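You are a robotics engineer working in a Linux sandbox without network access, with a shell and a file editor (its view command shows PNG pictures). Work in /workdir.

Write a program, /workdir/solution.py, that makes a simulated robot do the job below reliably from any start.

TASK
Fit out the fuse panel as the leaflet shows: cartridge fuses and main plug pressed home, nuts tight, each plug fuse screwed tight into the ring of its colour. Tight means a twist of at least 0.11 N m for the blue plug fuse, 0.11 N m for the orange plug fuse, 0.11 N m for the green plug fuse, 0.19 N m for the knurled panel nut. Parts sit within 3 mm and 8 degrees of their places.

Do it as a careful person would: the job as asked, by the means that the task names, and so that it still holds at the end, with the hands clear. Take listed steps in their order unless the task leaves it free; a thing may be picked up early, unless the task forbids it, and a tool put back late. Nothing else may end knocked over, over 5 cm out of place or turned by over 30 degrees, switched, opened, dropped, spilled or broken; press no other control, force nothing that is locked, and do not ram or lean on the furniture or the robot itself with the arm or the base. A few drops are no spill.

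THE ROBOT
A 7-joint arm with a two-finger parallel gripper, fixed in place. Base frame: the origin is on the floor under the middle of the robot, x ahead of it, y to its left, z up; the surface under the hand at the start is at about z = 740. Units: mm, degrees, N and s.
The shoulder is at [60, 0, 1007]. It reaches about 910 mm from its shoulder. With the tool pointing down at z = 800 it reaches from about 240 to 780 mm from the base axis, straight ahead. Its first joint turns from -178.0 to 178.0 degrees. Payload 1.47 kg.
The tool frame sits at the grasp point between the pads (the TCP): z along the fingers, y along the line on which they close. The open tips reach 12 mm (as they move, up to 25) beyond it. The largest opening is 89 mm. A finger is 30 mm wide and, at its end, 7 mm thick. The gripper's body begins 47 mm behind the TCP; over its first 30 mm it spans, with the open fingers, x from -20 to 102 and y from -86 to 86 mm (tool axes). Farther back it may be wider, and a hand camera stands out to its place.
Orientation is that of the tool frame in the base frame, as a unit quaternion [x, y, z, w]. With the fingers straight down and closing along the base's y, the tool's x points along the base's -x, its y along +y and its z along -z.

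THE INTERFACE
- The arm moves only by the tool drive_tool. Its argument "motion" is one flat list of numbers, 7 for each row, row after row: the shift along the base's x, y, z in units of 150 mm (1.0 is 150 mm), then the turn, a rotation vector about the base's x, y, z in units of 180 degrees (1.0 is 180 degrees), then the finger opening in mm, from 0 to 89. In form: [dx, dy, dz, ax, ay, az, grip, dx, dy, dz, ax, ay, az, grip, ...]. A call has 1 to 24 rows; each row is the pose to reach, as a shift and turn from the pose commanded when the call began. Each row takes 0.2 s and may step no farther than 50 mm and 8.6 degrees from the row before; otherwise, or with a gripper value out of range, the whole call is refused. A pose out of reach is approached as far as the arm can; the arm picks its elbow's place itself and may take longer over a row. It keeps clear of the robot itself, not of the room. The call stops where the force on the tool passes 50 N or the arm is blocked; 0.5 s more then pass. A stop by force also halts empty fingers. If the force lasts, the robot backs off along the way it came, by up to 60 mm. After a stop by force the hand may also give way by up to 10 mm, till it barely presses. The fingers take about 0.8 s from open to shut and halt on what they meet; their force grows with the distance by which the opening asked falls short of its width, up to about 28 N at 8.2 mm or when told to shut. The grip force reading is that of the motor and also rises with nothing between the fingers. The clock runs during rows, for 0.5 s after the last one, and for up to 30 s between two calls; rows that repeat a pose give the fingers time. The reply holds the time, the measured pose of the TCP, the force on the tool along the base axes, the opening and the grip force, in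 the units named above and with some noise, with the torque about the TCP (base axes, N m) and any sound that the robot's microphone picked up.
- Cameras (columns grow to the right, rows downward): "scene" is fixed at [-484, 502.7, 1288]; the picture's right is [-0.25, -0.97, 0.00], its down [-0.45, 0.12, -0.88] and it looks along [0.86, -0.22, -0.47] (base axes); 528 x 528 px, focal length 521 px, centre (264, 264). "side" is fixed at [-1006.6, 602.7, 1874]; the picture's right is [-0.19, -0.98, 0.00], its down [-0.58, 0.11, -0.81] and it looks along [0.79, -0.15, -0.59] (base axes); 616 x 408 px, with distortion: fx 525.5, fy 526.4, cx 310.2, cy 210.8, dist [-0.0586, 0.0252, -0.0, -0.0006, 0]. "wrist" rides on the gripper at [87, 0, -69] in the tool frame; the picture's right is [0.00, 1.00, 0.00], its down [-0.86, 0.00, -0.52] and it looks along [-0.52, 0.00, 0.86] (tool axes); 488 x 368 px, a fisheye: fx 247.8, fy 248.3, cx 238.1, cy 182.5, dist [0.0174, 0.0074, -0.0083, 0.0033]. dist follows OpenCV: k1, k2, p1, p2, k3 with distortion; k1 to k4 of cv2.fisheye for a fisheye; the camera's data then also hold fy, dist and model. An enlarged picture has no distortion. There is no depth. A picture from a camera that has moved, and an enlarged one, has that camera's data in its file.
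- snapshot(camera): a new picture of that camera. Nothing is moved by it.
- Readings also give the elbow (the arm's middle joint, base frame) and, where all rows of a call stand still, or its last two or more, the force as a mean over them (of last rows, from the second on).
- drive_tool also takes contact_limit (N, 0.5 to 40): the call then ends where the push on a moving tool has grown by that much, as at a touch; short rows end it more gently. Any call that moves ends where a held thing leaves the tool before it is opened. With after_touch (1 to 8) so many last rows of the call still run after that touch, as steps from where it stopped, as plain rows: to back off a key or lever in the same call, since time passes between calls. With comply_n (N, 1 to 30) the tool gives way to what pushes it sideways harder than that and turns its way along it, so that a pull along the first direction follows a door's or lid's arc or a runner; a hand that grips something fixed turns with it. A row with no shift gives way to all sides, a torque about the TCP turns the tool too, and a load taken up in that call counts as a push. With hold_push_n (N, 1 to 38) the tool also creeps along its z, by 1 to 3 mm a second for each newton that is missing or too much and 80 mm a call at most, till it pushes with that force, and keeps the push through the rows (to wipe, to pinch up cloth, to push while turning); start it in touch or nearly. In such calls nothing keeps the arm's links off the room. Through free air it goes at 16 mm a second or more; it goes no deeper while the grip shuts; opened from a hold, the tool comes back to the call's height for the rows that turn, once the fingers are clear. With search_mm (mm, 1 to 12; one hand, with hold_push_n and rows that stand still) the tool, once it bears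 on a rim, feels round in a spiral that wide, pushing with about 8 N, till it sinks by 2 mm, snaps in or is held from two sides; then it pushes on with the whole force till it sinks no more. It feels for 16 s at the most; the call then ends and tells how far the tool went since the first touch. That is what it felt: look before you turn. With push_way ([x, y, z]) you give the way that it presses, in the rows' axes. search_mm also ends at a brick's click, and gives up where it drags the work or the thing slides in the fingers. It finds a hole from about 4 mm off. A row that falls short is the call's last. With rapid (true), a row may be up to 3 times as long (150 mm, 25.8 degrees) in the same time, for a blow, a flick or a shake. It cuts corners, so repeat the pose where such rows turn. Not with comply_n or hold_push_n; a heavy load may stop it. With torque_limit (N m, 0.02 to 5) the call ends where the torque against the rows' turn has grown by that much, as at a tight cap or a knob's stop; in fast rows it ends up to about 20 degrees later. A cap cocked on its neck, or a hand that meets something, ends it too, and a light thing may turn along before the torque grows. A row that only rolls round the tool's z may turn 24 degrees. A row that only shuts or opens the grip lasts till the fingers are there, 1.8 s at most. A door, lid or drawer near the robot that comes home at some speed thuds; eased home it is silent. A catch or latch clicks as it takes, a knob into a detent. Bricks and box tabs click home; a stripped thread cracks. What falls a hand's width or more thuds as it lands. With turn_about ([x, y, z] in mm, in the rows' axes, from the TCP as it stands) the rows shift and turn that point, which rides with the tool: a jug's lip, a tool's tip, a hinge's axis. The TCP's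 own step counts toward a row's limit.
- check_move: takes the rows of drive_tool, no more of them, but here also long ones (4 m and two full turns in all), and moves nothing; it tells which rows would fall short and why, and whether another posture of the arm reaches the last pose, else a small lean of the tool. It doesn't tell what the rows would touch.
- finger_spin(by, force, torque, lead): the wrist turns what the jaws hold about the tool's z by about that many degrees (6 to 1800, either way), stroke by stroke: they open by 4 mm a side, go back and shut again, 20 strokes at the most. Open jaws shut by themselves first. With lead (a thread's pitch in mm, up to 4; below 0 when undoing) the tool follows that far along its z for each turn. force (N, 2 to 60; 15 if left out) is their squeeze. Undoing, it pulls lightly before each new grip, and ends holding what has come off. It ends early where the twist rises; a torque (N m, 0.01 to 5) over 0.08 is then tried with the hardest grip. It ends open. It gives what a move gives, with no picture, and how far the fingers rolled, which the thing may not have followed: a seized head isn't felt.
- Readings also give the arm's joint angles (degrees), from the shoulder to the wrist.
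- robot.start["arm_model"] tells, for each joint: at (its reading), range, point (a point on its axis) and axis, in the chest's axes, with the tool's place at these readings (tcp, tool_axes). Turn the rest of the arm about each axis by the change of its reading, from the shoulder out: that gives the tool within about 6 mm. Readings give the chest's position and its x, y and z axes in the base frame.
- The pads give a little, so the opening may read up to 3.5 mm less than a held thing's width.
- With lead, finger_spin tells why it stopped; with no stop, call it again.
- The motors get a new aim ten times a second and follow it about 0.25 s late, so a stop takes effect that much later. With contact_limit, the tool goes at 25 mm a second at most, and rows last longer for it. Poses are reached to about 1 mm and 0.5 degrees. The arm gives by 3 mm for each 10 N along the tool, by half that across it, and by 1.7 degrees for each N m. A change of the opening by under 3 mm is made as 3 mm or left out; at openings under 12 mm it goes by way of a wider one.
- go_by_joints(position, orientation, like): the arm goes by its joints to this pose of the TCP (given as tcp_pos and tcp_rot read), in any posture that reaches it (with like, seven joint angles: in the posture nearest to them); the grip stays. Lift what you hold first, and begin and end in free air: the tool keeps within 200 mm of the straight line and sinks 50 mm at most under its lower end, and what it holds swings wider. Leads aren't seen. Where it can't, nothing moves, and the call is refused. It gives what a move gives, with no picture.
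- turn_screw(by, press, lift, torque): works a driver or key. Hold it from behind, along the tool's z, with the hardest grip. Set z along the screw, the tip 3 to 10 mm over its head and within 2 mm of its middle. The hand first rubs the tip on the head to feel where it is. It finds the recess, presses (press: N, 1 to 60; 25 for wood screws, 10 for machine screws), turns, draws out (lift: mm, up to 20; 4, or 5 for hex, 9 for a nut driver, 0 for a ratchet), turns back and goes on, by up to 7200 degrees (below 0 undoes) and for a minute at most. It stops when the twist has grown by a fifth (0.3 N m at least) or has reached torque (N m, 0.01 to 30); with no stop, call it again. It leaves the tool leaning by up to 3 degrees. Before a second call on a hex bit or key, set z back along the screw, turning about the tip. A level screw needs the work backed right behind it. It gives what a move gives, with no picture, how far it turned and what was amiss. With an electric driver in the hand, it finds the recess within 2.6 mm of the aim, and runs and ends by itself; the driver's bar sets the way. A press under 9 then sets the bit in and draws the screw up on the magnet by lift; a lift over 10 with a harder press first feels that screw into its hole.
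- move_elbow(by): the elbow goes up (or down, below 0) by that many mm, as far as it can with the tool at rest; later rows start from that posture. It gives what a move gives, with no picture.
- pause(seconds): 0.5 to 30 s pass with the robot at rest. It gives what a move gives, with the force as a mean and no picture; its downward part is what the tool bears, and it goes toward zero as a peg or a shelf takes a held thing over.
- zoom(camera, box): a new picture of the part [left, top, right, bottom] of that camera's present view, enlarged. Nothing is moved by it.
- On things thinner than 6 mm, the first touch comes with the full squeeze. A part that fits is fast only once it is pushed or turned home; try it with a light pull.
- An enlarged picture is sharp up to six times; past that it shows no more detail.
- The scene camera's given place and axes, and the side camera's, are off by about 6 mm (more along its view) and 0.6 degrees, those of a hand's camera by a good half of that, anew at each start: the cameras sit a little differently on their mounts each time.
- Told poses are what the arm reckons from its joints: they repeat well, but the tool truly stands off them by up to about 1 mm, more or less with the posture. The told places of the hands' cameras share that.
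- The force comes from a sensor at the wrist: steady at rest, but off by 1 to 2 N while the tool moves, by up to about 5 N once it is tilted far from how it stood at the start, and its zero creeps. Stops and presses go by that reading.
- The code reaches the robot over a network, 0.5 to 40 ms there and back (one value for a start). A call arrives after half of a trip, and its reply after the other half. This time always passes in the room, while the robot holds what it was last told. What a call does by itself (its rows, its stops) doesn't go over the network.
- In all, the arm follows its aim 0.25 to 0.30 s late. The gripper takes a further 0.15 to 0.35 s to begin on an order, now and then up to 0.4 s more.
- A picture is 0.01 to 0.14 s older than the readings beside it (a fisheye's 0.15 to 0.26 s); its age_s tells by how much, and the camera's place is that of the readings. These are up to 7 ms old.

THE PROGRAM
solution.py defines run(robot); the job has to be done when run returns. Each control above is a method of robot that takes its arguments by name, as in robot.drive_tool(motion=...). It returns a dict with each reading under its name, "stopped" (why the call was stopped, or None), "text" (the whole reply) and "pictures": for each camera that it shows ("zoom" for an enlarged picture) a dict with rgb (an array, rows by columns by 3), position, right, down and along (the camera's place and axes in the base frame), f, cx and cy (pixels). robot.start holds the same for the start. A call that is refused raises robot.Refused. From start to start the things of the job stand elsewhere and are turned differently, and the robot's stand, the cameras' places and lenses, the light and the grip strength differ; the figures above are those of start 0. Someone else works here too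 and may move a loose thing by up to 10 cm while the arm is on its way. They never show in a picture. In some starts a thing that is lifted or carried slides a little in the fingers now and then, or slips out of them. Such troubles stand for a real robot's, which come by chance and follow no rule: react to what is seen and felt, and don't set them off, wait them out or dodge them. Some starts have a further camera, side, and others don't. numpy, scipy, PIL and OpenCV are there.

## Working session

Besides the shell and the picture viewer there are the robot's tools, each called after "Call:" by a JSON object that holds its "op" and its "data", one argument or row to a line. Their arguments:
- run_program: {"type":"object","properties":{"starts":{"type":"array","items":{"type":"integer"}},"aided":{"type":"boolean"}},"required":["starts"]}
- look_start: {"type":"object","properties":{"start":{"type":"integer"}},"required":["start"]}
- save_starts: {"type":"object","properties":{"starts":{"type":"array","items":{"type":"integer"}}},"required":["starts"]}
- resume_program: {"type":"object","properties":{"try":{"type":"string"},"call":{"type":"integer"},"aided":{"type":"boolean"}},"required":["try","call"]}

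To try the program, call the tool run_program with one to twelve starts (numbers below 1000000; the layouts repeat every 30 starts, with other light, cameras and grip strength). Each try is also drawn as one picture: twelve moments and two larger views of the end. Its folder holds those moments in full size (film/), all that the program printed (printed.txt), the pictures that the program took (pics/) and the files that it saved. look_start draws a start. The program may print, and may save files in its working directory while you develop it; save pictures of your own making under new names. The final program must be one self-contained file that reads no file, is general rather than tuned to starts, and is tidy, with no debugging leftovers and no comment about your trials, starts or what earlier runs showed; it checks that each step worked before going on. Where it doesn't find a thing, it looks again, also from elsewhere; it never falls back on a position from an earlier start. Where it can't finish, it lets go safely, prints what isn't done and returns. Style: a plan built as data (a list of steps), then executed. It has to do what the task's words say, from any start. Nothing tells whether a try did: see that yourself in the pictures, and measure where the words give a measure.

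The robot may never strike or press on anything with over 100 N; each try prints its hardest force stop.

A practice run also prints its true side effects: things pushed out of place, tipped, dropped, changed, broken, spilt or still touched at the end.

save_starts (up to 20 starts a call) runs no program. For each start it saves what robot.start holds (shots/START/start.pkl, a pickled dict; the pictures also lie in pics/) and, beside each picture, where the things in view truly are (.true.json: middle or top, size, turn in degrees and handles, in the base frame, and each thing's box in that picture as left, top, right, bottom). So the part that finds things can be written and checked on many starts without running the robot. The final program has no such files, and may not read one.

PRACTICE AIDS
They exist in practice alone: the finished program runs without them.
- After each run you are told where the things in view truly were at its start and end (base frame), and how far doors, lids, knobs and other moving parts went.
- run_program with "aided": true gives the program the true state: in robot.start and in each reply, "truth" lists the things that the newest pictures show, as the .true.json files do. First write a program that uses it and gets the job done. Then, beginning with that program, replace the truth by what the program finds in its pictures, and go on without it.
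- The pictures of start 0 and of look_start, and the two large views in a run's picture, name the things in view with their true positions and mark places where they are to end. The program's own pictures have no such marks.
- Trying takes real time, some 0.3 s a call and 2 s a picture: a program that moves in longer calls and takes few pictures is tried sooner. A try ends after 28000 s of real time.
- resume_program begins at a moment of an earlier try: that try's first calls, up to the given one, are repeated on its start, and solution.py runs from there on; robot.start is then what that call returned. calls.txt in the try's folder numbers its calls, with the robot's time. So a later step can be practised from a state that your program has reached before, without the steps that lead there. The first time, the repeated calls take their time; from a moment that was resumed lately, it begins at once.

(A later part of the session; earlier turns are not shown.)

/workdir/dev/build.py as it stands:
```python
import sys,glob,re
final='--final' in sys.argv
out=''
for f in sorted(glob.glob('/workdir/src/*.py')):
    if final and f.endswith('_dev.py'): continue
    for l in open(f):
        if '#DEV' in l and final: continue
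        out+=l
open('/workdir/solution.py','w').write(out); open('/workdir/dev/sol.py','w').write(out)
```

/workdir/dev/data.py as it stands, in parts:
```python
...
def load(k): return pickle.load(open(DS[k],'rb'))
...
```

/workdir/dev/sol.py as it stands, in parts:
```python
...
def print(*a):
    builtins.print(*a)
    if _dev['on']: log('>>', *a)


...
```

Call:
{"op": "run_program", "data": {
  "starts": [90,91,92,93,94,95,96,98,108,109]
}}

```text
start 90: the program ran to its end; ended at 986 s after 620 calls; force stops 0; side effects: none; picture: runs/035_start90/film.png
truly, at the start (base frame, mm): panel cover middle [344.0, 288.0, 751.0], turned -46.0 degrees; cartridge fuse middle [204.0, 498.0, 761.0], turned -45.0 degrees; cartridge fuse middle [237.0, 532.0, 761.0], turned -45.0 degrees; knurled panel nut middle [243.0, 460.0, 755.0], turned -2.0 degrees; knurled panel nut middle [165.0, 462.0, 755.0], turned -64.0 degrees; blue plug fuse middle [483.0, 122.0, 758.0], turned -39.0 degrees; orange plug fuse middle [562.0, 28.0, 758.0], turned -65.0 degrees; green plug fuse middle [742.0, 245.0, 758.0], turned 136.0 degrees; blue plug fuse middle [640.0, 68.0, 758.0], turned 43.0 degrees; main plug middle [97.0, 549.0, 762.0], turned 165.0 degrees; fuse parts board middle [224.0, 519.0, 752.0], turned -45.0 degrees; green mailer right inner wall middle [3.0, 715.0, 741.0], turned to -0.0 degrees (shut 90.0, open 0.0); green mailer right wall top middle [-21.0, 740.0, 741.0], turned to -0.0 degrees (shut 90.0, open 0.0); green mailer right outer wall middle [-47.0, 765.0, 741.0], turned to -0.0 degrees (shut 90.0, open 0.0); projector bulb carton middle [170.0, 792.0, 749.0], turned -41.0 degrees; green mailer right front ear middle [-115.0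, 716.0, 741.0], turned to -0.0 degrees (shut 90.0, open 0.0)
truly, at the end (base frame, mm): panel cover middle [462.0, 421.0, 785.0], turned -45.0 degrees; cartridge fuse middle [376.0, 471.0, 763.0], turned 135.0 degrees; cartridge fuse middle [412.0, 508.0, 763.0], turned -45.0 degrees; knurled panel nut middle [366.0, 517.0, 784.0], turned 53.0 degrees; knurled panel nut middle [559.0, 323.0, 784.0], turned 16.0 degrees; blue plug fuse middle [503.0, 334.0, 775.0], turned -51.0 degrees; orange plug fuse middle [549.0, 379.0, 775.0], turned 145.0 degrees; green plug fuse middle [465.0, 373.0, 775.0], turned 95.0 degrees; blue plug fuse middle [510.0, 418.0, 775.0], turned -95.0 degrees; main plug middle [431.0, 452.0, 785.0], turned 135.0 degrees; fuse panel middle [463.0, 420.0, 763.0], turned -45.0 degrees; fuse parts board middle [224.0, 519.0, 752.0], turned -45.0 degrees; drilled fuse block middle [587.0, 191.0, 751.0], turned -45.0 degrees; fuse panel leaflet middle [549.0, 642.0, 873.0], turned -34.0 degrees
truly, parts that move: green mailer right inner wall turns from 90 (shut) to 0 (open) degrees: -0 at the start, -0 to -0 on the way, -0 at the end; green mailer right wall top turns from 90 (shut) to 0 (open) degrees: -0 at the start, -0 to -0 on the way, -0 at the end; green mailer right outer wall turns from 90 (shut) to 0 (open) degrees: -0 at the start, -0 to -0 on the way, -0 at the end; green mailer right front ear turns from 90 (shut) to 0 (open) degrees: -0 at the start, -0 to -0 on the way, -0 at the end
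done: cartridge fuse 1
done: cartridge fuse 2
done: cover
done: nut 1
done: nut 2
done: plug fuse 1
done: plug fuse 2
done: plug fuse 3
done: plug fuse 4
done: main plug

start 91: the program ran to its end; ended at 968 s after 617 calls; force stops 0; side effects: none; picture: runs/035_start91/film.png
truly, at the start (base frame, mm): panel cover middle [493.0, 34.0, 751.0], turned -87.0 degrees; cartridge fuse middle [562.0, 278.0, 761.0], turned -93.0 degrees; cartridge fuse middle [610.0, 275.0, 761.0], turned -93.0 degrees; knurled panel nut middle [836.0, 224.0, 747.0], turned 72.0 degrees; knurled panel nut middle [558.0, 399.0, 747.0], turned -55.0 degrees; blue plug fuse middle [577.0, -332.0, 758.0], turned 58.0 degrees; orange plug fuse middle [661.0, -344.0, 758.0], turned 3.0 degrees; green plug fuse middle [738.0, -200.0, 758.0], turned 107.0 degrees; blue plug fuse middle [480.0, -262.0, 758.0], turned -34.0 degrees; main plug middle [765.0, 329.0, 762.0], turned 35.0 degrees; fuse parts board middle [591.0, 276.0, 752.0], turned -93.0 degrees; green mailer right inner wall middle [558.0, 553.0, 741.0], turned to -0.0 degrees (shut 90.0, open 0.0); green mailer right wall top middle [558.0, 588.0, 741.0], turned to -0.0 degrees (shut 90.0, open 0.0); green mailer right front ear middle [475.0, 638.0, 741.0], turned to -0.0 degrees (shut 90.0, open 0.0)
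truly, at the end (base frame, mm): panel cover middle [675.0, 21.0, 785.0], turned -90.0 degrees; cartridge fuse middle [648.0, 118.0, 763.0], turned 90.0 degrees; cartridge fuse middle [700.0, 118.0, 763.0], turned -90.0 degrees; knurled panel nut middle [674.0, 157.0, 784.0], turned 125.0 degrees; knurled panel nut middle [674.0, -117.0, 784.0], turned -68.0 degrees; blue plug fuse middle [706.0, -15.0, 775.0], turned -43.0 degrees; orange plug fuse middle [706.0, -70.0, 775.0], turned -147.0 degrees; green plug fuse middle [642.0, -15.0, 775.0], turned 107.0 degrees; blue plug fuse middle [642.0, -70.0, 775.0], turned -15.0 degrees; main plug middle [675.0, 65.0, 785.0], turned 90.0 degrees; fuse panel middle [674.0, 20.0, 763.0], turned -90.0 degrees; fuse parts board middle [593.0, 276.0, 752.0], turned -93.0 degrees; drilled fuse block middle [600.0, -230.0, 751.0], turned -90.0 degrees
truly, parts that move: green mailer right inner wall turns from 90 (shut) to 0 (open) degrees: -0 at the start, -0 to -0 on the way, -0 at the end; green mailer right wall top turns from 90 (shut) to 0 (open) degrees: -0 at the start, -0 to -0 on the way, -0 at the end; green mailer right front ear turns from 90 (shut) to 0 (open) degrees: -0 at the start, -0 to -0 on the way, -0 at the end; green mailer right outer wall turns from 90 (shut) to 0 (open) degrees: -0 at the start, -0 to -0 on the way, -0 at the end
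done: cartridge fuse 1
done: cartridge fuse 2
done: cover
done: nut 1
done: nut 2
done: plug fuse 1
done: plug fuse 2
done: plug fuse 3
done: plug fuse 4
done: main plug

start 92: the program ran to its end; ended at 957 s after 607 calls; force stops 0; side effects: none; picture: runs/035_start92/film.png
truly, at the start (base frame, mm): panel cover middle [378.0, 267.0, 751.0], turned -38.0 degrees; cartridge fuse middle [248.0, 489.0, 761.0], turned -45.0 degrees; cartridge fuse middle [282.0, 523.0, 761.0], turned -45.0 degrees; knurled panel nut middle [189.0, 362.0, 747.0], turned 38.0 degrees; knurled panel nut middle [169.0, 566.0, 747.0], turned -173.0 degrees; blue plug fuse middle [701.0, 87.0, 758.0], turned -140.0 degrees; orange plug fuse middle [751.0, 128.0, 758.0], turned -14.0 degrees; green plug fuse middle [567.0, 78.0, 758.0], turned -114.0 degrees; blue plug fuse middle [712.0, 227.0, 758.0], turned -20.0 degrees; main plug middle [485.0, 610.0, 762.0], turned -119.0 degrees; fuse parts board middle [269.0, 509.0, 752.0], turned -45.0 degrees
truly, at the end (base frame, mm): panel cover middle [499.0, 386.0, 785.0], turned -45.0 degrees; cartridge fuse middle [449.0, 472.0, 763.0], turned -45.0 degrees; cartridge fuse middle [412.0, 435.0, 763.0], turned -45.0 degrees; knurled panel nut middle [402.0, 482.0, 784.0], turned -168.0 degrees; knurled panel nut middle [596.0, 288.0, 784.0], turned 169.0 degrees; blue plug fuse middle [546.0, 383.0, 775.0], turned 74.0 degrees; orange plug fuse middle [585.0, 344.0, 775.0], turned -179.0 degrees; green plug fuse middle [501.0, 338.0, 775.0], turned -128.0 degrees; blue plug fuse middle [540.0, 299.0, 775.0], turned -34.0 degrees; main plug middle [467.0, 417.0, 785.0], turned -45.0 degrees; fuse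 panel middle [499.0, 385.0, 763.0], turned -45.0 degrees; fuse parts board middle [269.0, 510.0, 752.0], turned -45.0 degrees; drilled fuse block middle [622.0, 156.0, 751.0], turned -45.0 degrees; fuse panel leaflet middle [741.0, 478.0, 873.0], turned -57.0 degrees
truly, parts that move: green mailer right inner wall turns from 90 (shut) to 0 (open) degrees: -0 at the start, -0 to -0 on the way, -0 at the end; green mailer right wall top turns from 90 (shut) to 0 (open) degrees: -0 at the start, -0 to -0 on the way, -0 at the end; green mailer right outer wall turns from 90 (shut) to 0 (open) degrees: -0 at the start, -0 to -0 on the way, -0 at the end; green mailer right front ear turns from 90 (shut) to 0 (open) degrees: -0 at the start, -0 to -0 on the way, -0 at the end; green mailer right back ear turns from 90 (shut) to 0 (open) degrees: 0 at the start, 0 to 0 on the way, 0 at the end
done: cartridge fuse 1
done: cartridge fuse 2
done: cover
done: nut 1
done: nut 2
done: plug fuse 1
done: plug fuse 2
done: plug fuse 3
done: plug fuse 4
done: main plug

start 93: the program ran to its end; ended at 1023 s after 641 calls; force stops 0; side effects: none; picture: runs/035_start93/film.png
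truly, at the start (base frame, mm): panel cover middle [379.0, 184.0, 751.0], turned -45.0 degrees; cartridge fuse middle [242.0, 435.0, 761.0], turned -45.0 degrees; cartridge fuse middle [276.0, 469.0, 761.0], turned -45.0 degrees; knurled panel nut middle [339.0, 618.0, 747.0], turned 3.0 degrees; knurled panel nut middle [193.0, 285.0, 747.0], turned -112.0 degrees; blue plug fuse middle [663.0, -14.0, 758.0], turned 12.0 degrees; orange plug fuse middle [748.0, 137.0, 758.0], turned 97.0 degrees; green plug fuse middle [594.0, -37.0, 758.0], turned 38.0 degrees; blue plug fuse middle [700.0, 181.0, 758.0], turned -36.0 degrees; main plug middle [240.0, 543.0, 762.0], turned 164.0 degrees; drilled fuse block middle [622.0, 85.0, 751.0], turned -45.0 degrees; fuse panel middle [499.0, 315.0, 763.0], turned -45.0 degrees
truly, at the end (base frame, mm): panel cover middle [499.0, 315.0, 785.0], turned -45.0 degrees; cartridge fuse middle [411.0, 364.0, 763.0], turned 135.0 degrees; cartridge fuse middle [448.0, 401.0, 763.0], turned -45.0 degrees; knurled panel nut middle [596.0, 218.0, 784.0], turned 116.0 degrees; knurled panel nut middle [402.0, 411.0, 784.0], turned 59.0 degrees; blue plug fuse middle [546.0, 312.0, 775.0], turned -142.0 degrees; orange plug fuse middle [585.0, 274.0, 775.0], turned 89.0 degrees; green plug fuse middle [501.0, 267.0, 775.0], turned -61.0 degrees; blue plug fuse middle [540.0, 228.0, 775.0], turned 165.0 degrees; main plug middle [467.0, 346.0, 785.0], turned 135.0 degrees; fuse panel middle [499.0, 314.0, 763.0], turned -45.0 degrees; fuse parts board middle [263.0, 457.0, 752.0], turned -45.0 degrees; drilled fuse block middle [622.0, 85.0, 751.0], turned -45.0 degrees; fuse panel leaflet middle [670.0, 483.0, 873.0], turned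 -46.0 degrees
truly, parts that move: green mailer right inner wall turns from 90 (shut) to 0 (open) degrees: -0 at the start, -0 to -0 on the way, -0 at the end; green mailer right wall top turns from 90 (shut) to 0 (open) degrees: -0 at the start, -0 to -0 on the way, -0 at the end; green mailer right outer wall turns from 90 (shut) to 0 (open) degrees: -0 at the start, -0 to -0 on the way, -0 at the end; green mailer right back ear turns from 90 (shut) to 0 (open) degrees: 0 at the start, 0 to 0 on the way, 0 at the end; green mailer right front ear turns from 90 (shut) to 0 (open) degrees: -0 at the start, -0 to -0 on the way, -0 at the end; green mailer right lid wing turns from 90 (shut) to 0 (open) degrees: 0 at the start, 0 to 0 on the way, 0 at the end
done: cartridge fuse 1
done: cartridge fuse 2
cover: the cover is no longer where it was
done: cover
done: nut 1
done: nut 2
done: plug fuse 1
done: plug fuse 2
done: plug fuse 3
done: plug fuse 4
done: main plug

start 94: the program ran to its end; ended at 1014 s after 627 calls; force stops 0; side effects: none; picture: runs/035_start94/film.png
truly, at the start (base frame, mm): panel cover middle [368.0, 256.0, 751.0], turned -45.0 degrees; cartridge fuse middle [242.0, 467.0, 761.0], turned -41.0 degrees; cartridge fuse middle [273.0, 503.0, 761.0], turned -41.0 degrees; knurled panel nut middle [70.0, 532.0, 747.0], turned -42.0 degrees; knurled panel nut middle [198.0, 621.0, 747.0], turned -99.0 degrees; blue plug fuse middle [499.0, 90.0, 758.0], turned -87.0 degrees; orange plug fuse middle [727.0, 106.0, 758.0], turned 19.0 degrees; green plug fuse middle [562.0, 43.0, 758.0], turned -175.0 degrees; blue plug fuse middle [752.0, 213.0, 758.0], turned 71.0 degrees; main plug middle [332.0, 671.0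, 762.0], turned -139.0 degrees; fuse panel middle [499.0, 385.0, 763.0], turned -45.0 degrees; drilled fuse block middle [622.0, 156.0, 751.0], turned -45.0 degrees; fuse panel leaflet middle [641.0, 563.0, 873.0], turned -59.0 degrees; fuse parts board middle [261.0, 489.0, 752.0], turned -41.0 degrees
truly, at the end (base frame, mm): panel cover middle [498.0, 386.0, 785.0], turned -45.0 degrees; cartridge fuse middle [411.0, 436.0, 763.0], turned 135.0 degrees; cartridge fuse middle [448.0, 472.0, 763.0], turned -45.0 degrees; knurled panel nut middle [401.0, 482.0, 784.0], turned 68.0 degrees; knurled panel nut middle [594.0, 288.0, 784.0], turned 40.0 degrees; blue plug fuse middle [539.0, 299.0, 775.0], turned -104.0 degrees; orange plug fuse middle [584.0, 344.0, 775.0], turned -133.0 degrees; green plug fuse middle [500.0, 338.0, 775.0], turned -174.0 degrees; blue plug fuse middle [545.0, 383.0, 775.0], turned 59.0 degrees; main plug middle [466.0, 417.0, 785.0], turned 135.0 degrees; fuse panel middle [498.0, 385.0, 763.0], turned -45.0 degrees; fuse parts board middle [262.0, 489.0, 752.0], turned -41.0 degrees; drilled fuse block middle [622.0, 156.0, 751.0], turned -45.0 degrees; fuse panel leaflet middle [641.0, 563.0, 873.0], turned -59.0 degrees
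truly, parts that move: green mailer right inner wall turns from 90 (shut) to 0 (open) degrees: -0 at the start, -0 to -0 on the way, -0 at the end; green mailer right wall top turns from 90 (shut) to 0 (open) degrees: -0 at the start, -0 to -0 on the way, -0 at the end; green mailer right outer wall turns from 90 (shut) to 0 (open) degrees: -0 at the start, -0 to -0 on the way, -0 at the end; green mailer right front ear turns from 90 (shut) to 0 (open) degrees: -0 at the start, -0 to -0 on the way, -0 at the end; green mailer right back ear turns from 90 (shut) to 0 (open) degrees: 0 at the start, 0 to 0 on the way, 0 at the end; green mailer right lid wing turns from 90 (shut) to 0 (open) degrees: 0 at the start, 0 to 0 on the way, 0 at the end
done: cartridge fuse 1
done: cartridge fuse 2
done: cover
done: nut 1
done: nut 2
done: plug fuse 1
done: plug fuse 2
done: plug fuse 3
done: plug fuse 4
done: main plug

start 95: the program ran to its end; ended at 1017 s after 654 calls; force stops 0; side effects: none; picture: runs/035_start95/film.png
truly, at the start (base frame, mm): panel cover middle [342.0, 372.0, 751.0], turned -40.0 degrees; cartridge fuse middle [234.0, 614.0, 761.0], turned -42.0 degrees; cartridge fuse middle [266.0, 650.0, 761.0], turned -42.0 degrees; knurled panel nut middle [141.0, 679.0, 747.0], turned -81.0 degrees; knurled panel nut middle [60.0, 688.0, 747.0], turned -129.0 degrees; blue plug fuse middle [666.0, 365.0, 758.0], turned -21.0 degrees; orange plug fuse middle [562.0, 83.0, 758.0], turned -42.0 degrees; green plug fuse middle [725.0, 326.0, 758.0], turned 178.0 degrees; blue plug fuse middle [526.0, 151.0, 758.0], turned -50.0 degrees; main plug middle [207.0, 526.0, 770.0], turned -56.0 degrees; drilled fuse block middle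 [587.0, 262.0, 751.0], turned -45.0 degrees; fuse panel middle [463.0, 491.0, 763.0], turned -45.0 degrees
truly, at the end (base frame, mm): panel cover middle [463.0, 492.0, 785.0], turned -45.0 degrees; cartridge fuse middle [375.0, 542.0, 763.0], turned -45.0 degrees; cartridge fuse middle [412.0, 578.0, 763.0], turned -45.0 degrees; knurled panel nut middle [559.0, 394.0, 784.0], turned -38.0 degrees; knurled panel nut middle [366.0, 588.0, 784.0], turned 20.0 degrees; blue plug fuse middle [503.0, 405.0, 775.0], turned -44.0 degrees; orange plug fuse middle [549.0, 450.0, 775.0], turned 172.0 degrees; green plug fuse middle [465.0, 444.0, 775.0], turned 120.0 degrees; blue plug fuse middle [510.0, 489.0, 775.0], turned -63.0 degrees; main plug middle [431.0, 523.0, 785.0], turned 135.0 degrees; fuse panel middle [463.0, 491.0, 763.0], turned -45.0 degrees; fuse parts board middle [254.0, 636.0, 752.0], turned -42.0 degrees; drilled fuse block middle [587.0, 262.0, 751.0], turned -45.0 degrees; fuse panel leaflet middle [686.0, 596.0, 873.0], turned -39.0 degrees
truly, parts that move: green mailer right inner wall turns from 90 (shut) to 0 (open) degrees: -0 at the start, -0 to -0 on the way, -0 at the end; green mailer right wall top turns from 90 (shut) to 0 (open) degrees: -0 at the start, -0 to -0 on the way, -0 at the end; green mailer right outer wall turns from 90 (shut) to 0 (open) degrees: -0 at the start, -0 to -0 on the way, -0 at the end; green mailer right front ear turns from 90 (shut) to 0 (open) degrees: -0 at the start, -0 to -0 on the way, -0 at the end; green mailer right back ear turns from 90 (shut) to 0 (open) degrees: 0 at the start, 0 to 0 on the way, 0 at the end
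done: cartridge fuse 1
done: cartridge fuse 2
done: cover
done: nut 1
done: nut 2
done: plug fuse 1
done: plug fuse 2
done: plug fuse 3
done: plug fuse 4
done: main plug

start 96: the program ran to its end; ended at 1086 s after 660 calls; force stops 0; side effects: none; picture: runs/035_start96/film.png
truly, at the start (base frame, mm): panel cover middle [419.0, 154.0, 751.0], turned 129.0 degrees; cartridge fuse middle [284.0, 383.0, 761.0], turned -45.0 degrees; cartridge fuse middle [317.0, 416.0, 761.0], turned -45.0 degrees; knurled panel nut middle [229.0, 453.0, 747.0], turned 155.0 degrees; knurled panel nut middle [436.0, 553.0, 747.0], turned 28.0 degrees; blue plug fuse middle [632.0, -97.0, 758.0], turned -2.0 degrees; orange plug fuse middle [763.0, -5.0, 758.0], turned -81.0 degrees; green plug fuse middle [705.0, 163.0, 758.0], turned 40.0 degrees; blue plug fuse middle [529.0, -47.0, 758.0], turned 145.0 degrees; main plug middle [464.0, 508.0, 758.0], turned 71.0 degrees; fuse parts board middle [304.0, 403.0, 752.0], turned -45.0 degrees; projector bulb carton middle [240.0, 651.0, 749.0], turned -41.0 degrees; green mailer right inner wall middle [74.0, 574.0, 741.0], turned to -0.0 degrees (shut 90.0, open 0.0); green mailer right wall top middle [49.0, 598.0, 741.0], turned to -0.0 degrees (shut 90.0, open 0.0); green mailer right outer wall middle [24.0, 624.0, 741.0], turned to -0.0 degrees (shut 90.0, open 0.0); green mailer right back ear middle [73.0, 692.0, 741.0], turned to 0.0 degrees (shut 90.0, open 0.0)
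truly, at the end (base frame, mm): panel cover middle [533.0, 279.0, 785.0], turned -45.0 degrees; cartridge fuse middle [447.0, 329.0, 763.0], turned 135.0 degrees; cartridge fuse middle [484.0, 366.0, 763.0], turned -45.0 degrees; knurled panel nut middle [630.0, 182.0, 784.0], turned -41.0 degrees; knurled panel nut middle [437.0, 376.0, 784.0], turned 86.0 degrees; blue plug fuse middle [574.0, 192.0, 775.0], turned -146.0 degrees; orange plug fuse middle [620.0, 238.0, 775.0], turned 132.0 degrees; green plug fuse middle [535.0, 232.0, 775.0], turned 25.0 degrees; blue plug fuse middle [581.0, 277.0, 775.0], turned 180.0 degrees; main plug middle [502.0, 311.0, 785.0], turned 135.0 degrees; fuse panel middle [534.0, 279.0, 763.0], turned -45.0 degrees; fuse parts board middle [304.0, 403.0, 752.0], turned -45.0 degrees; drilled fuse block middle [658.0, 49.0, 751.0], turned -45.0 degrees; fuse panel leaflet middle [721.0, 437.0, 873.0], turned -33.0 degrees
truly, parts that move: green mailer right inner wall turns from 90 (shut) to 0 (open) degrees: -0 at the start, -0 to -0 on the way, -0 at the end; green mailer right wall top turns from 90 (shut) to 0 (open) degrees: -0 at the start, -0 to -0 on the way, -0 at the end; green mailer right outer wall turns from 90 (shut) to 0 (open) degrees: -0 at the start, -0 to -0 on the way, -0 at the end; green mailer right back ear turns from 90 (shut) to 0 (open) degrees: 0 at the start, 0 to 0 on the way, 0 at the end
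done: cartridge fuse 1
done: cartridge fuse 2
done: cover
done: nut 1
done: nut 2
done: plug fuse 1
done: plug fuse 2
done: plug fuse 3
done: plug fuse 4
done: main plug

start 98: the program ran to its end; ended at 1094 s after 686 calls; force stops 0; side effects: none; picture: runs/035_start98/film.png
truly, at the start (base frame, mm): panel cover middle [374.0, 258.0, 751.0], turned -42.0 degrees; cartridge fuse middle [238.0, 518.0, 761.0], turned -38.0 degrees; cartridge fuse middle [268.0, 556.0, 761.0], turned -38.0 degrees; knurled panel nut middle [170.0, 389.0, 747.0], turned -148.0 degrees; knurled panel nut middle [283.0, 661.0, 755.0], turned 71.0 degrees; blue plug fuse middle [599.0, 21.0, 758.0], turned -104.0 degrees; orange plug fuse middle [752.0, 129.0, 758.0], turned 51.0 degrees; green plug fuse middle [692.0, 65.0, 758.0], turned -172.0 degrees; blue plug fuse middle [725.0, 204.0, 758.0], turned -79.0 degrees; main plug middle [113.0, 421.0, 762.0], turned 120.0 degrees; fuse parts board middle [256.0, 541.0, 752.0], turned -38.0 degrees; fuse panel middle [499.0, 385.0, 763.0], turned -45.0 degrees
truly, at the end (base frame, mm): panel cover middle [498.0, 386.0, 785.0], turned -45.0 degrees; cartridge fuse middle [411.0, 436.0, 763.0], turned 135.0 degrees; cartridge fuse middle [448.0, 473.0, 763.0], turned -45.0 degrees; knurled panel nut middle [402.0, 482.0, 784.0], turned 118.0 degrees; knurled panel nut middle [595.0, 288.0, 784.0], turned 84.0 degrees; blue plug fuse middle [539.0, 299.0, 775.0], turned 109.0 degrees; orange plug fuse middle [584.0, 344.0, 775.0], turned -113.0 degrees; green plug fuse middle [500.0, 338.0, 775.0], turned 20.0 degrees; blue plug fuse middle [545.0, 383.0, 775.0], turned -65.0 degrees; main plug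 middle [467.0, 417.0, 785.0], turned -45.0 degrees; fuse panel middle [498.0, 385.0, 763.0], turned -45.0 degrees; fuse parts board middle [257.0, 541.0, 752.0], turned -38.0 degrees; drilled fuse block middle [622.0, 156.0, 751.0], turned -45.0 degrees; fuse panel leaflet middle [690.0, 532.0, 873.0], turned -60.0 degrees
truly, parts that move: green mailer right inner wall turns from 90 (shut) to 0 (open) degrees: -0 at the start, -0 to -0 on the way, -0 at the end; green mailer right wall top turns from 90 (shut) to 0 (open) degrees: -0 at the start, -0 to -0 on the way, -0 at the end; green mailer right outer wall turns from 90 (shut) to 0 (open) degrees: -0 at the start, -0 to -0 on the way, -0 at the end; green mailer right front ear turns from 90 (shut) to 0 (open) degrees: -0 at the start, -0 to -0 on the way, -0 at the end; green mailer right back ear turns from 90 (shut) to 0 (open) degrees: 0 at the start, 0 to 0 on the way, 0 at the end; green mailer right lid wing turns from 90 (shut) to 0 (open) degrees: 0 at the start, 0 to 0 on the way, 0 at the end
done: cartridge fuse 1
done: cartridge fuse 2
cover: the arm did not get there (stopped in row 4: the held thing left the tool; the commanded pose is now the measured one)
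done: cover
nut 1: the arm did not get there (stopped in row 17: the held thing left the tool; the commanded pose is now the measured one)
done: nut 1
done: nut 2
done: plug fuse 1
done: plug fuse 2
done: plug fuse 3
done: plug fuse 4
done: main plug

start 108: the program ran to its end; ended at 1000 s after 615 calls; force stops 0; side effects: none; picture: runs/035_start108/film.png
truly, at the start (base frame, mm): panel cover middle [412.0, 377.0, 751.0], turned -40.0 degrees; cartridge fuse middle [284.0, 595.0, 761.0], turned -45.0 degrees; cartridge fuse middle [317.0, 629.0, 761.0], turned -45.0 degrees; knurled panel nut middle [265.0, 716.0, 747.0], turned -29.0 degrees; knurled panel nut middle [147.0, 671.0, 747.0], turned 139.0 degrees; blue plug fuse middle [573.0, 116.0, 758.0], turned 41.0 degrees; orange plug fuse middle [612.0, 159.0, 758.0], turned 168.0 degrees; green plug fuse middle [661.0, 107.0, 758.0], turned -140.0 degrees; blue plug fuse middle [566.0, 206.0, 758.0], turned -100.0 degrees; main plug middle [184.0, 624.0, 762.0], turned 179.0 degrees; fuse parts board middle [304.0, 615.0, 752.0], turned -45.0 degrees
truly, at the end (base frame, mm): panel cover middle [532.0, 492.0, 785.0], turned -45.0 degrees; cartridge fuse middle [446.0, 542.0, 763.0], turned 135.0 degrees; cartridge fuse middle [483.0, 579.0, 763.0], turned -45.0 degrees; knurled panel nut middle [630.0, 394.0, 784.0], turned -66.0 degrees; knurled panel nut middle [437.0, 589.0, 784.0], turned -138.0 degrees; blue plug fuse middle [580.0, 489.0, 775.0], turned -57.0 degrees; orange plug fuse middle [619.0, 450.0, 775.0], turned 84.0 degrees; green plug fuse middle [535.0, 444.0, 775.0], turned 76.0 degrees; blue plug fuse middle [574.0, 405.0, 775.0], turned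 -98.0 degrees; main plug middle [502.0, 523.0, 785.0], turned 135.0 degrees; fuse panel middle [533.0, 491.0, 763.0], turned -45.0 degrees; fuse parts board middle [304.0, 615.0, 752.0], turned -45.0 degrees; drilled fuse block middle [658.0, 262.0, 751.0], turned -45.0 degrees; fuse panel leaflet middle [657.0, 677.0, 873.0], turned -53.0 degrees
truly, parts that move: green mailer right inner wall turns from 90 (shut) to 0 (open) degrees: -0 at the start, -0 to -0 on the way, -0 at the end; green mailer right wall top turns from 90 (shut) to 0 (open) degrees: -0 at the start, -0 to -0 on the way, -0 at the end; green mailer right outer wall turns from 90 (shut) to 0 (open) degrees: -0 at the start, -0 to -0 on the way, -0 at the end; green mailer right front ear turns from 90 (shut) to 0 (open) degrees: -0 at the start, -0 to -0 on the way, -0 at the end; green mailer right back ear turns from 90 (shut) to 0 (open) degrees: 0 at the start, 0 to 0 on the way, 0 at the end
done: cartridge fuse 1
done: cartridge fuse 2
done: cover
done: nut 1
done: nut 2
done: plug fuse 1
done: plug fuse 2
done: plug fuse 3
done: plug fuse 4
done: main plug

start 109: the program ran to its end; ended at 992 s after 608 calls; force stops 0; side effects: none; picture: runs/035_start109/film.png
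truly, at the start (base frame, mm): panel cover middle [364.0, 372.0, 751.0], turned -43.0 degrees; cartridge fuse middle [228.0, 596.0, 761.0], turned -44.0 degrees; cartridge fuse middle [261.0, 630.0, 761.0], turned -44.0 degrees; knurled panel nut middle [134.0, 486.0, 747.0], turned 55.0 degrees; knurled panel nut middle [162.0, 704.0, 747.0], turned -59.0 degrees; blue plug fuse middle [670.0, 403.0, 758.0], turned -130.0 degrees; orange plug fuse middle [532.0, 117.0, 758.0], turned 126.0 degrees; green plug fuse middle [677.0, 272.0, 758.0], turned -24.0 degrees; blue plug fuse middle [490.0, 170.0, 758.0], turned -61.0 degrees; main plug middle [106.0, 666.0, 762.0], turned 119.0 degrees; drilled fuse block middle [576.0, 258.0, 751.0], turned -45.0 degrees; fuse panel middle [463.0, 491.0, 763.0], turned -45.0 degrees
truly, at the end (base frame, mm): panel cover middle [463.0, 492.0, 785.0], turned -45.0 degrees; cartridge fuse middle [375.0, 542.0, 763.0], turned 135.0 degrees; cartridge fuse middle [413.0, 578.0, 763.0], turned -45.0 degrees; knurled panel nut middle [366.0, 588.0, 784.0], turned 39.0 degrees; knurled panel nut middle [560.0, 394.0, 784.0], turned 39.0 degrees; blue plug fuse middle [504.0, 405.0, 775.0], turned -165.0 degrees; orange plug fuse middle [549.0, 450.0, 775.0], turned 135.0 degrees; green plug fuse middle [465.0, 444.0, 775.0], turned -55.0 degrees; blue plug fuse middle [510.0, 489.0, 775.0], turned -42.0 degrees; main plug middle [431.0, 523.0, 785.0], turned 135.0 degrees; fuse panel middle [463.0, 491.0, 763.0], turned -45.0 degrees; fuse parts board middle [249.0, 618.0, 752.0], turned -44.0 degrees; drilled fuse block middle [576.0, 258.0, 751.0], turned -45.0 degrees; fuse panel leaflet middle [519.0, 736.0, 873.0], turned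 -36.0 degrees
truly, parts that move: green mailer right inner wall turns from 90 (shut) to 0 (open) degrees: -0 at the start, -0 to -0 on the way, -0 at the end; green mailer right wall top turns from 90 (shut) to 0 (open) degrees: -0 at the start, -0 to -0 on the way, -0 at the end; green mailer right outer wall turns from 90 (shut) to 0 (open) degrees: -0 at the start, -0 to -0 on the way, -0 at the end; green mailer right front ear turns from 90 (shut) to 0 (open) degrees: -0 at the start, -0 to -0 on the way, -0 at the end; green mailer right back ear turns from 90 (shut) to 0 (open) degrees: 0 at the start, 0 to 0 on the way, 0 at the end
done: cartridge fuse 1
done: cartridge fuse 2
done: cover
done: nut 1
done: nut 2
done: plug fuse 1
done: plug fuse 2
done: plug fuse 3
done: plug fuse 4
done: main plug
```

```bash
cd /workdir; python3 dev/stats.py 035 | tail -40; grep -h "outline" runs/035_*/log.txt; for d in shots/*/; do python3 - "$d" <<'E'
import sys,pickle
s=pickle.load(open(sys.argv[1]+'start.pkl','rb'))
print(sys.argv[1], s['chest position'], s['tcp_pos'], s['tcp_rot'], list(s['pictures']), s['width'])
E
done
```

```text
035_start90 t 981/1649 strokes 27 maxF 4.2 insp q [0.51 0.61 0.66]
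  tw n1 n10 0.26 max0.27 | n2 n6 0.25 max0.28 | p1 n3 0.18 max0.20 | p2 n4 0.17 max0.19 | p3 n3 0.18 max0.19 | p4 n3 0.18 max0.20
  felt 5.5 | 5.6 | -0.1 | 8.5 | 7.0 | 5.7 | 5.2 | 4.9 | 5.0 | 9.5
  sits max [1.3  0.83 1.33]
035_start91 t 962/1612 strokes 28 maxF 4.9 insp q [0.64 0.65 0.72]
  tw n1 n14 0.28 max0.30 | n2 n8 0.29 max0.32 | p1 n5 0.17 max0.19 | p2 n4 0.17 max0.19 | p3 n4 0.18 max0.20 | p4 n3 0.17 max0.18
  felt 5.9 | 5.1 | -0.6 | 6.9 | 6.8 | 5.3 | 5.3 | 5.9 | 5.0 | 11.7
  sits max [1.17 1.2  0.93]
035_start92 t 951/1557 strokes 29 maxF 5.1 insp q [0.59 0.62 0.65]
  tw n1 n8 0.29 max0.33 | n2 n6 0.25 max0.30 | p1 n3 0.17 max0.19 | p2 n4 0.18 max0.19 | p3 n4 0.18 max0.19 | p4 n4 0.18 max0.19
  felt 7.3 | 5.6 | -0.2 | 7.7 | 6.8 | 6.0 | 5.6 | 6.0 | 6.1 | 11.6
  sits max [1.3  1.13 1.15]
035_start93 t 1018/1728 strokes 28 maxF 5.1 insp q [0.54 0.54 0.63]
  tw n1 n7 0.26 max0.27 | n2 n8 0.27 max0.29 | p1 n3 0.18 max0.19 | p2 n4 0.17 max0.18 | p3 n3 0.18 max0.19 | p4 n3 0.19 max0.20
  felt 5.7 | 5.2 | -0.2 | 7.2 | 7.5 | 5.6 | 5.1 | 6.5 | 5.6 | 9.3
  sits max [1.04 1.41 1.57]
035_start94 t 1008/1654 strokes 29 maxF 4.9 insp q [0.64 0.67 0.72]
  tw n1 n7 0.27 max0.31 | n2 n7 0.27 max0.30 | p1 n3 0.30 max0.53 | p2 n4 0.17 max0.19 | p3 n3 0.17 max0.20 | p4 n3 0.17 max0.19
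  felt 5.5 | 8.0 7.8 7.9 8.1 5.0 | -0.4 | 8.0 | 6.8 | 5.8 | 5.1 | 5.3 | 4.8 | 12.1
  sits max [1.53 1.63 1.43]
035_start95 t 1012/1662 strokes 27 maxF 6.0 insp q [0.53 0.62 0.69]
  tw n1 n32 0.26 max0.29 | n2 n6 0.26 max0.32 | p1 n3 0.18 max0.20 | p2 n3 0.18 max0.18 | p3 n3 0.18 max0.20 | p4 n3 0.17 max0.20
  felt 5.4 | 8.5 8.2 8.3 7.5 | -0.2 | 7.5 | 6.9 | 5.3 | 5.5 | 5.2 | 4.7 | 9.9
  sits max [1.06 1.01 2.2 ]
035_start96 t 1080/1726 strokes 29 maxF 5.4 insp q [0.64 0.64 0.69]
  tw n1 n7 0.27 max0.32 | n2 n7 0.27 max0.29 | p1 n3 0.18 max0.20 | p2 n3 0.18 max0.19 | p3 n5 0.23 max0.37 | p4 n3 0.18 max0.19
  felt 6.0 | 10.4 7.1 | -0.6 | 6.0 | 7.6 | 5.4 | 5.6 | 5.7 | 5.4 | 11.8
  sits max [0.87 0.76 1.32]
035_start98 t 1088/1783 strokes 27 maxF 5.2 insp q [0.11 0.62 0.68]
  tw n1 n9 0.26 max0.27 | n2 n10 0.26 max0.28 | p1 n3 0.19 max0.20 | p2 n3 0.18 max0.19 | p3 n3 0.19 max0.20 | p4 n3 0.19 max0.19
  felt 5.4 | 4.5 | -0.3 | 7.0 | 6.9 | 5.2 | 5.3 | 5.6 | 5.8 | 9.6
  sits max [0.9  0.42 1.9 ]
035_start108 t 994/1593 strokes 30 maxF 5.9 insp q [0.62 0.62 0.64]
  tw n1 n8 0.28 max0.31 | n2 n12 0.26 max0.31 | p1 n5 0.17 max0.19 | p2 n3 0.17 max0.19 | p3 n3 0.17 max0.19 | p4 n3 0.18 max0.19
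  felt 6.0 | 5.5 | 0.1 | 7.1 | 6.3 | 5.2 | 4.5 | 4.6 | 4.1 | 9.2
  sits max [0.93 0.78 2.92]
035_start109 t 987/1675 strokes 30 maxF 5.2 insp q [0.59 0.65 0.66]
  tw n1 n9 0.28 max0.30 | n2 n9 0.27 max0.28 | p1 n4 0.18 max0.19 | p2 n4 0.18 max0.19 | p3 n3 0.18 max0.19 | p4 n3 0.25 max0.38
  felt 6.8 | 5.3 | -0.1 | 7.6 | 6.8 | 5.3 | 5.0 | 4.8 | 5.0 | 9.2
  sits max [1.78 1.87 2.77]
190/293 outline 0.09 [ 0.1   0.14 -0.  ]
shots/0/ [0.0, -0.0, 1006.9] [410.1, 260.5, 1086.5] [0.0, 1.0, 0.0, 0.0] ['scene', 'wrist', 'side'] 88.8
shots/1/ [0.0, 0.0, 1007.2] [464.3, -264.4, 987.7] [0.0, 1.0, -0.001, 0.001] ['scene', 'wrist', 'side'] 88.8
shots/10/ [-0.1, -0.0, 1007.2] [275.7, 331.9, 1006.5] [0.001, 1.0, 0.0, 0.001] ['scene', 'wrist', 'side'] 88.8
shots/11/ [-0.0, -0.1, 1006.9] [427.7, 84.5, 1021.1] [0.002, 1.0, 0.002, 0.001] ['scene', 'wrist', 'side'] 88.7
shots/12/ [0.1, 0.1, 1007.1] [29.6, 372.0, 1073.5] [0.0, 1.0, 0.0, 0.0] ['scene', 'wrist', 'side'] 88.8
shots/13/ [0.0, -0.1, 1006.9] [453.2, 281.7, 1001.2] [0.0, 1.0, -0.001, 0.0] ['scene', 'wrist', 'side'] 88.8
shots/14/ [-0.0, -0.0, 1007.1] [433.3, 311.7, 1012.7] [-0.001, 1.0, 0.0, 0.0] ['scene', 'wrist', 'side'] 88.8
shots/15/ [-0.1, -0.1, 1006.9] [33.5, 431.1, 1090.5] [0.0, 1.0, 0.0, 0.0] ['scene', 'wrist', 'side'] 88.8
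shots/16/ [-0.1, -0.0, 1007.0] [391.6, 12.1, 1084.2] [0.0, 1.0, 0.0, 0.0] ['scene', 'wrist', 'side'] 88.8
shots/17/ [-0.2, 0.1, 1006.9] [456.8, -73.7, 1016.0] [-0.001, 1.0, -0.001, 0.0] ['scene', 'wrist', 'side'] 88.8
shots/18/ [0.0, 0.1, 1007.1] [186.8, 401.3, 1024.5] [-0.001, 1.0, 0.0, 0.001] ['scene', 'wrist', 'side'] 88.9
shots/19/ [0.1, -0.1, 1007.1] [143.6, 417.0, 1013.6] [0.0, 1.0, 0.001, 0.0] ['scene', 'wrist', 'side'] 88.8
shots/2/ [0.1, -0.1, 1006.9] [462.7, 7.2, 1054.8] [0.001, 1.0, 0.001, 0.001] ['scene', 'wrist', 'side'] 88.8
shots/3/ [0.3, 0.0, 1007.0] [195.2, 365.7, 1088.6] [0.001, 1.0, 0.0, 0.0] ['scene', 'wrist', 'side'] 88.8
shots/4/ [0.1, -0.1, 1007.0] [532.7, -36.8, 1008.3] [0.0, 1.0, 0.0, 0.0] ['scene', 'wrist', 'side'] 88.8
shots/5/ [-0.0, -0.0, 1007.0] [-12.8, 446.7, 1090.1] [0.0, 1.0, 0.0, 0.0] ['scene', 'wrist', 'side'] 88.8
shots/6/ [0.0, -0.1, 1007.0] [508.8, -9.0, 1017.1] [0.0, 1.0, 0.0, -0.001] ['scene', 'wrist', 'side'] 88.8
shots/7/ [-0.1, 0.0, 1007.2] [354.0, 103.8, 1092.9] [0.0, 1.0, 0.0, 0.0] ['scene', 'wrist', 'side'] 88.8
shots/8/ [0.1, -0.1, 1007.1] [292.2, 254.0, 1005.3] [-0.001, 1.0, 0.0, 0.0] ['scene', 'wrist', 'side'] 88.8
shots/9/ [0.0, -0.2, 1006.9] [215.9, 423.6, 1034.9] [0.001, 1.0, -0.001, 0.0] ['scene', 'wrist', 'side'] 88.9
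```

View /workdir/runs/035_start98/film.png

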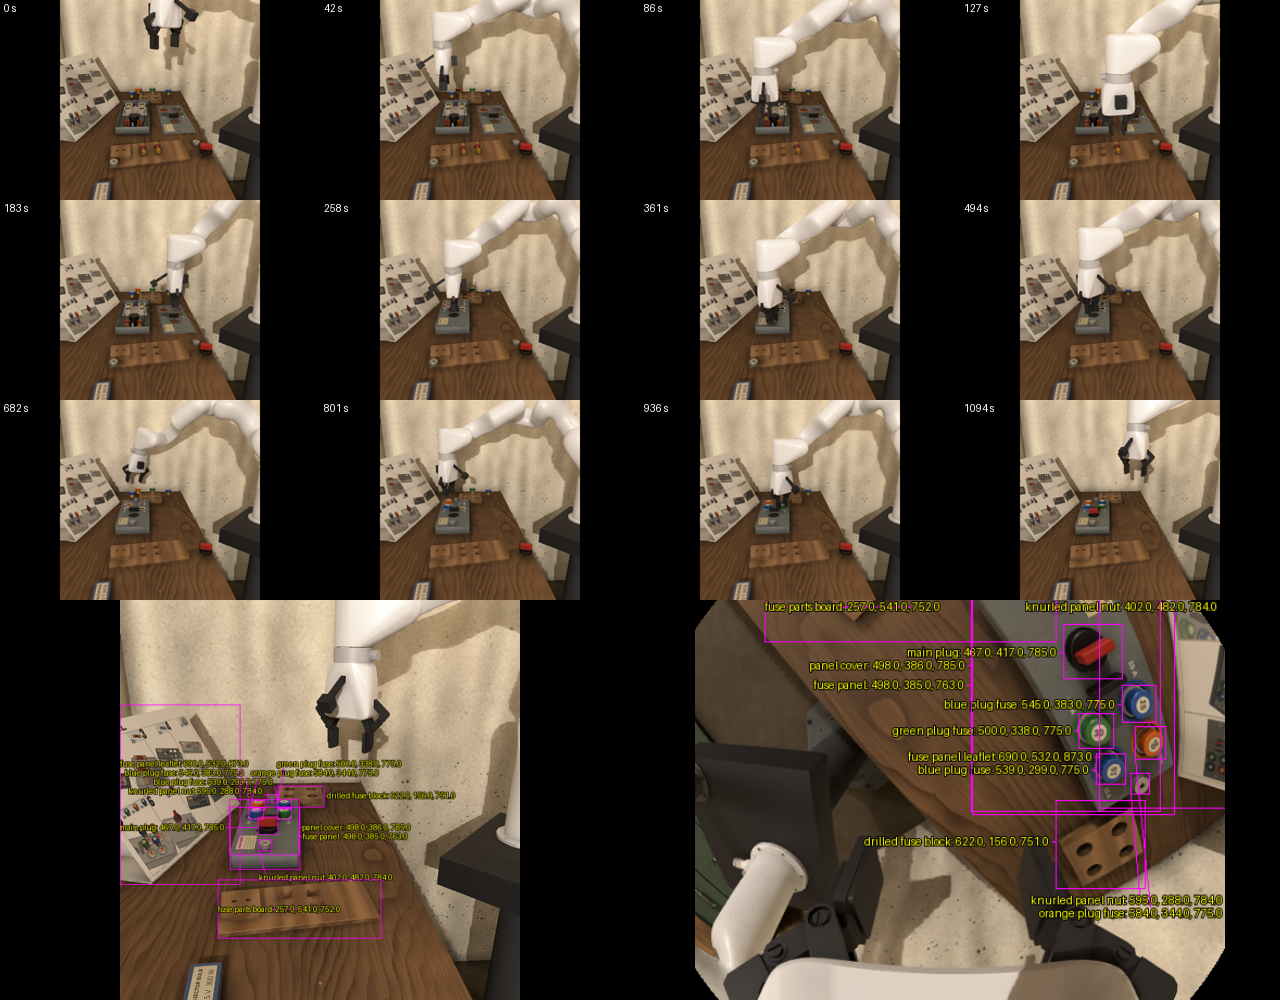

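```bash
cd /workdir; rm -rf /tmp/src_035; cp -r src /tmp/src_035; python3 dev/build.py --final; wc solution.py; awk 'length>120{print FNR": "length}' solution.py; grep -n "DEV\|log(\|keep(\|open(\|pickle\|truth\|trace(\|draw(" solution.py; python3 - <<'E'
import ast,collections,re
src=open('/workdir/solution.py').read(); t=ast.parse(src)
loads=collections.Counter(); attrs=collections.Counter()
for n in ast.walk(t):
    if isinstance(n,ast.Name) and isinstance(n.ctx,ast.Load): loads[n.id]+=1
    if isinstance(n,ast.Attribute) and isinstance(n.ctx,ast.Load): attrs[n.attr]+=1
for n in t.body:
    names=[]
    if isinstance(n,(ast.Import,ast.ImportFrom)): names=[(a.asname or a.name).split('.')[0] for a in n.names]
    elif isinstance(n,(ast.FunctionDef,ast.ClassDef)): names=[n.name]
    elif isinstance(n,ast.Assign): names=[x.id for tg in n.targets for x in ast.walk(tg) if isinstance(x,ast.Name)]
    for x in names:
        if not loads[x]: print('unused global',x)
for c in ast.walk(t):
    if isinstance(c,ast.ClassDef):
        for n in c.body:
            if isinstance(n,ast.FunctionDef) and not n.name.startswith('__') and not attrs[n.name]: print('unused method',c.name,n.name)
            if isinstance(n,ast.AnnAssign) and not attrs[n.target.id]: print('unused field',c.name,n.target.id)
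            if isinstance(n,ast.Assign):
                for x in ast.walk(n.targets[0]):
                    if isinstance(x,ast.Name) and not attrs[x.id]: print('unused const',c.name,x.id)
    if isinstance(c,ast.Attribute) and isinstance(c.ctx,ast.Store) and not attrs[c.attr]: print('unused attr',c.attr,c.lineno)
    if isinstance(c,ast.FunctionDef):
        st={x.id for x in ast.walk(c) if isinstance(x,ast.Name) and isinstance(x.ctx,ast.Store)}|{a.arg for a in c.args.args}
        ld={x.id for x in ast.walk(c) if isinstance(x,ast.Name) and isinstance(x.ctx,ast.Load)}
        for x in st-ld-{'_','self'}: print('unused local',c.name,x)
import builtins
defined=set(dir(builtins))
for n in ast.walk(t):
    if isinstance(n,ast.Name) and isinstance(n.ctx,ast.Store): defined.add(n.id)
    if isinstance(n,(ast.FunctionDef,ast.ClassDef)): defined.add(n.name)
    if isinstance(n,ast.arg): defined.add(n.arg)
    if isinstance(n,ast.alias): defined.add((n.asname or n.name).split('.')[0])
    if isinstance(n,ast.ExceptHandler) and n.name: defined.add(n.name)
print('undefined',set(loads)-defined)
E
```

```text
  2103  12390 102671 solution.py
1234: 122
1480: 121
1532: 125
1899: 123
304:    return np.log(np.asarray(rgb, np.float32) + 6)
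410:        return np.exp(np.mean(np.log(np.clip(contrasts, 0.02, 1)), axis=0))
422:        contrast = np.exp(np.mean(np.log(np.clip(contrasts, 0.005, 1)), axis=0))
1358:    def withdraw(self):
1709:        self.withdraw()
1916:        self.withdraw()
unused local find_cover score
undefined set()
```

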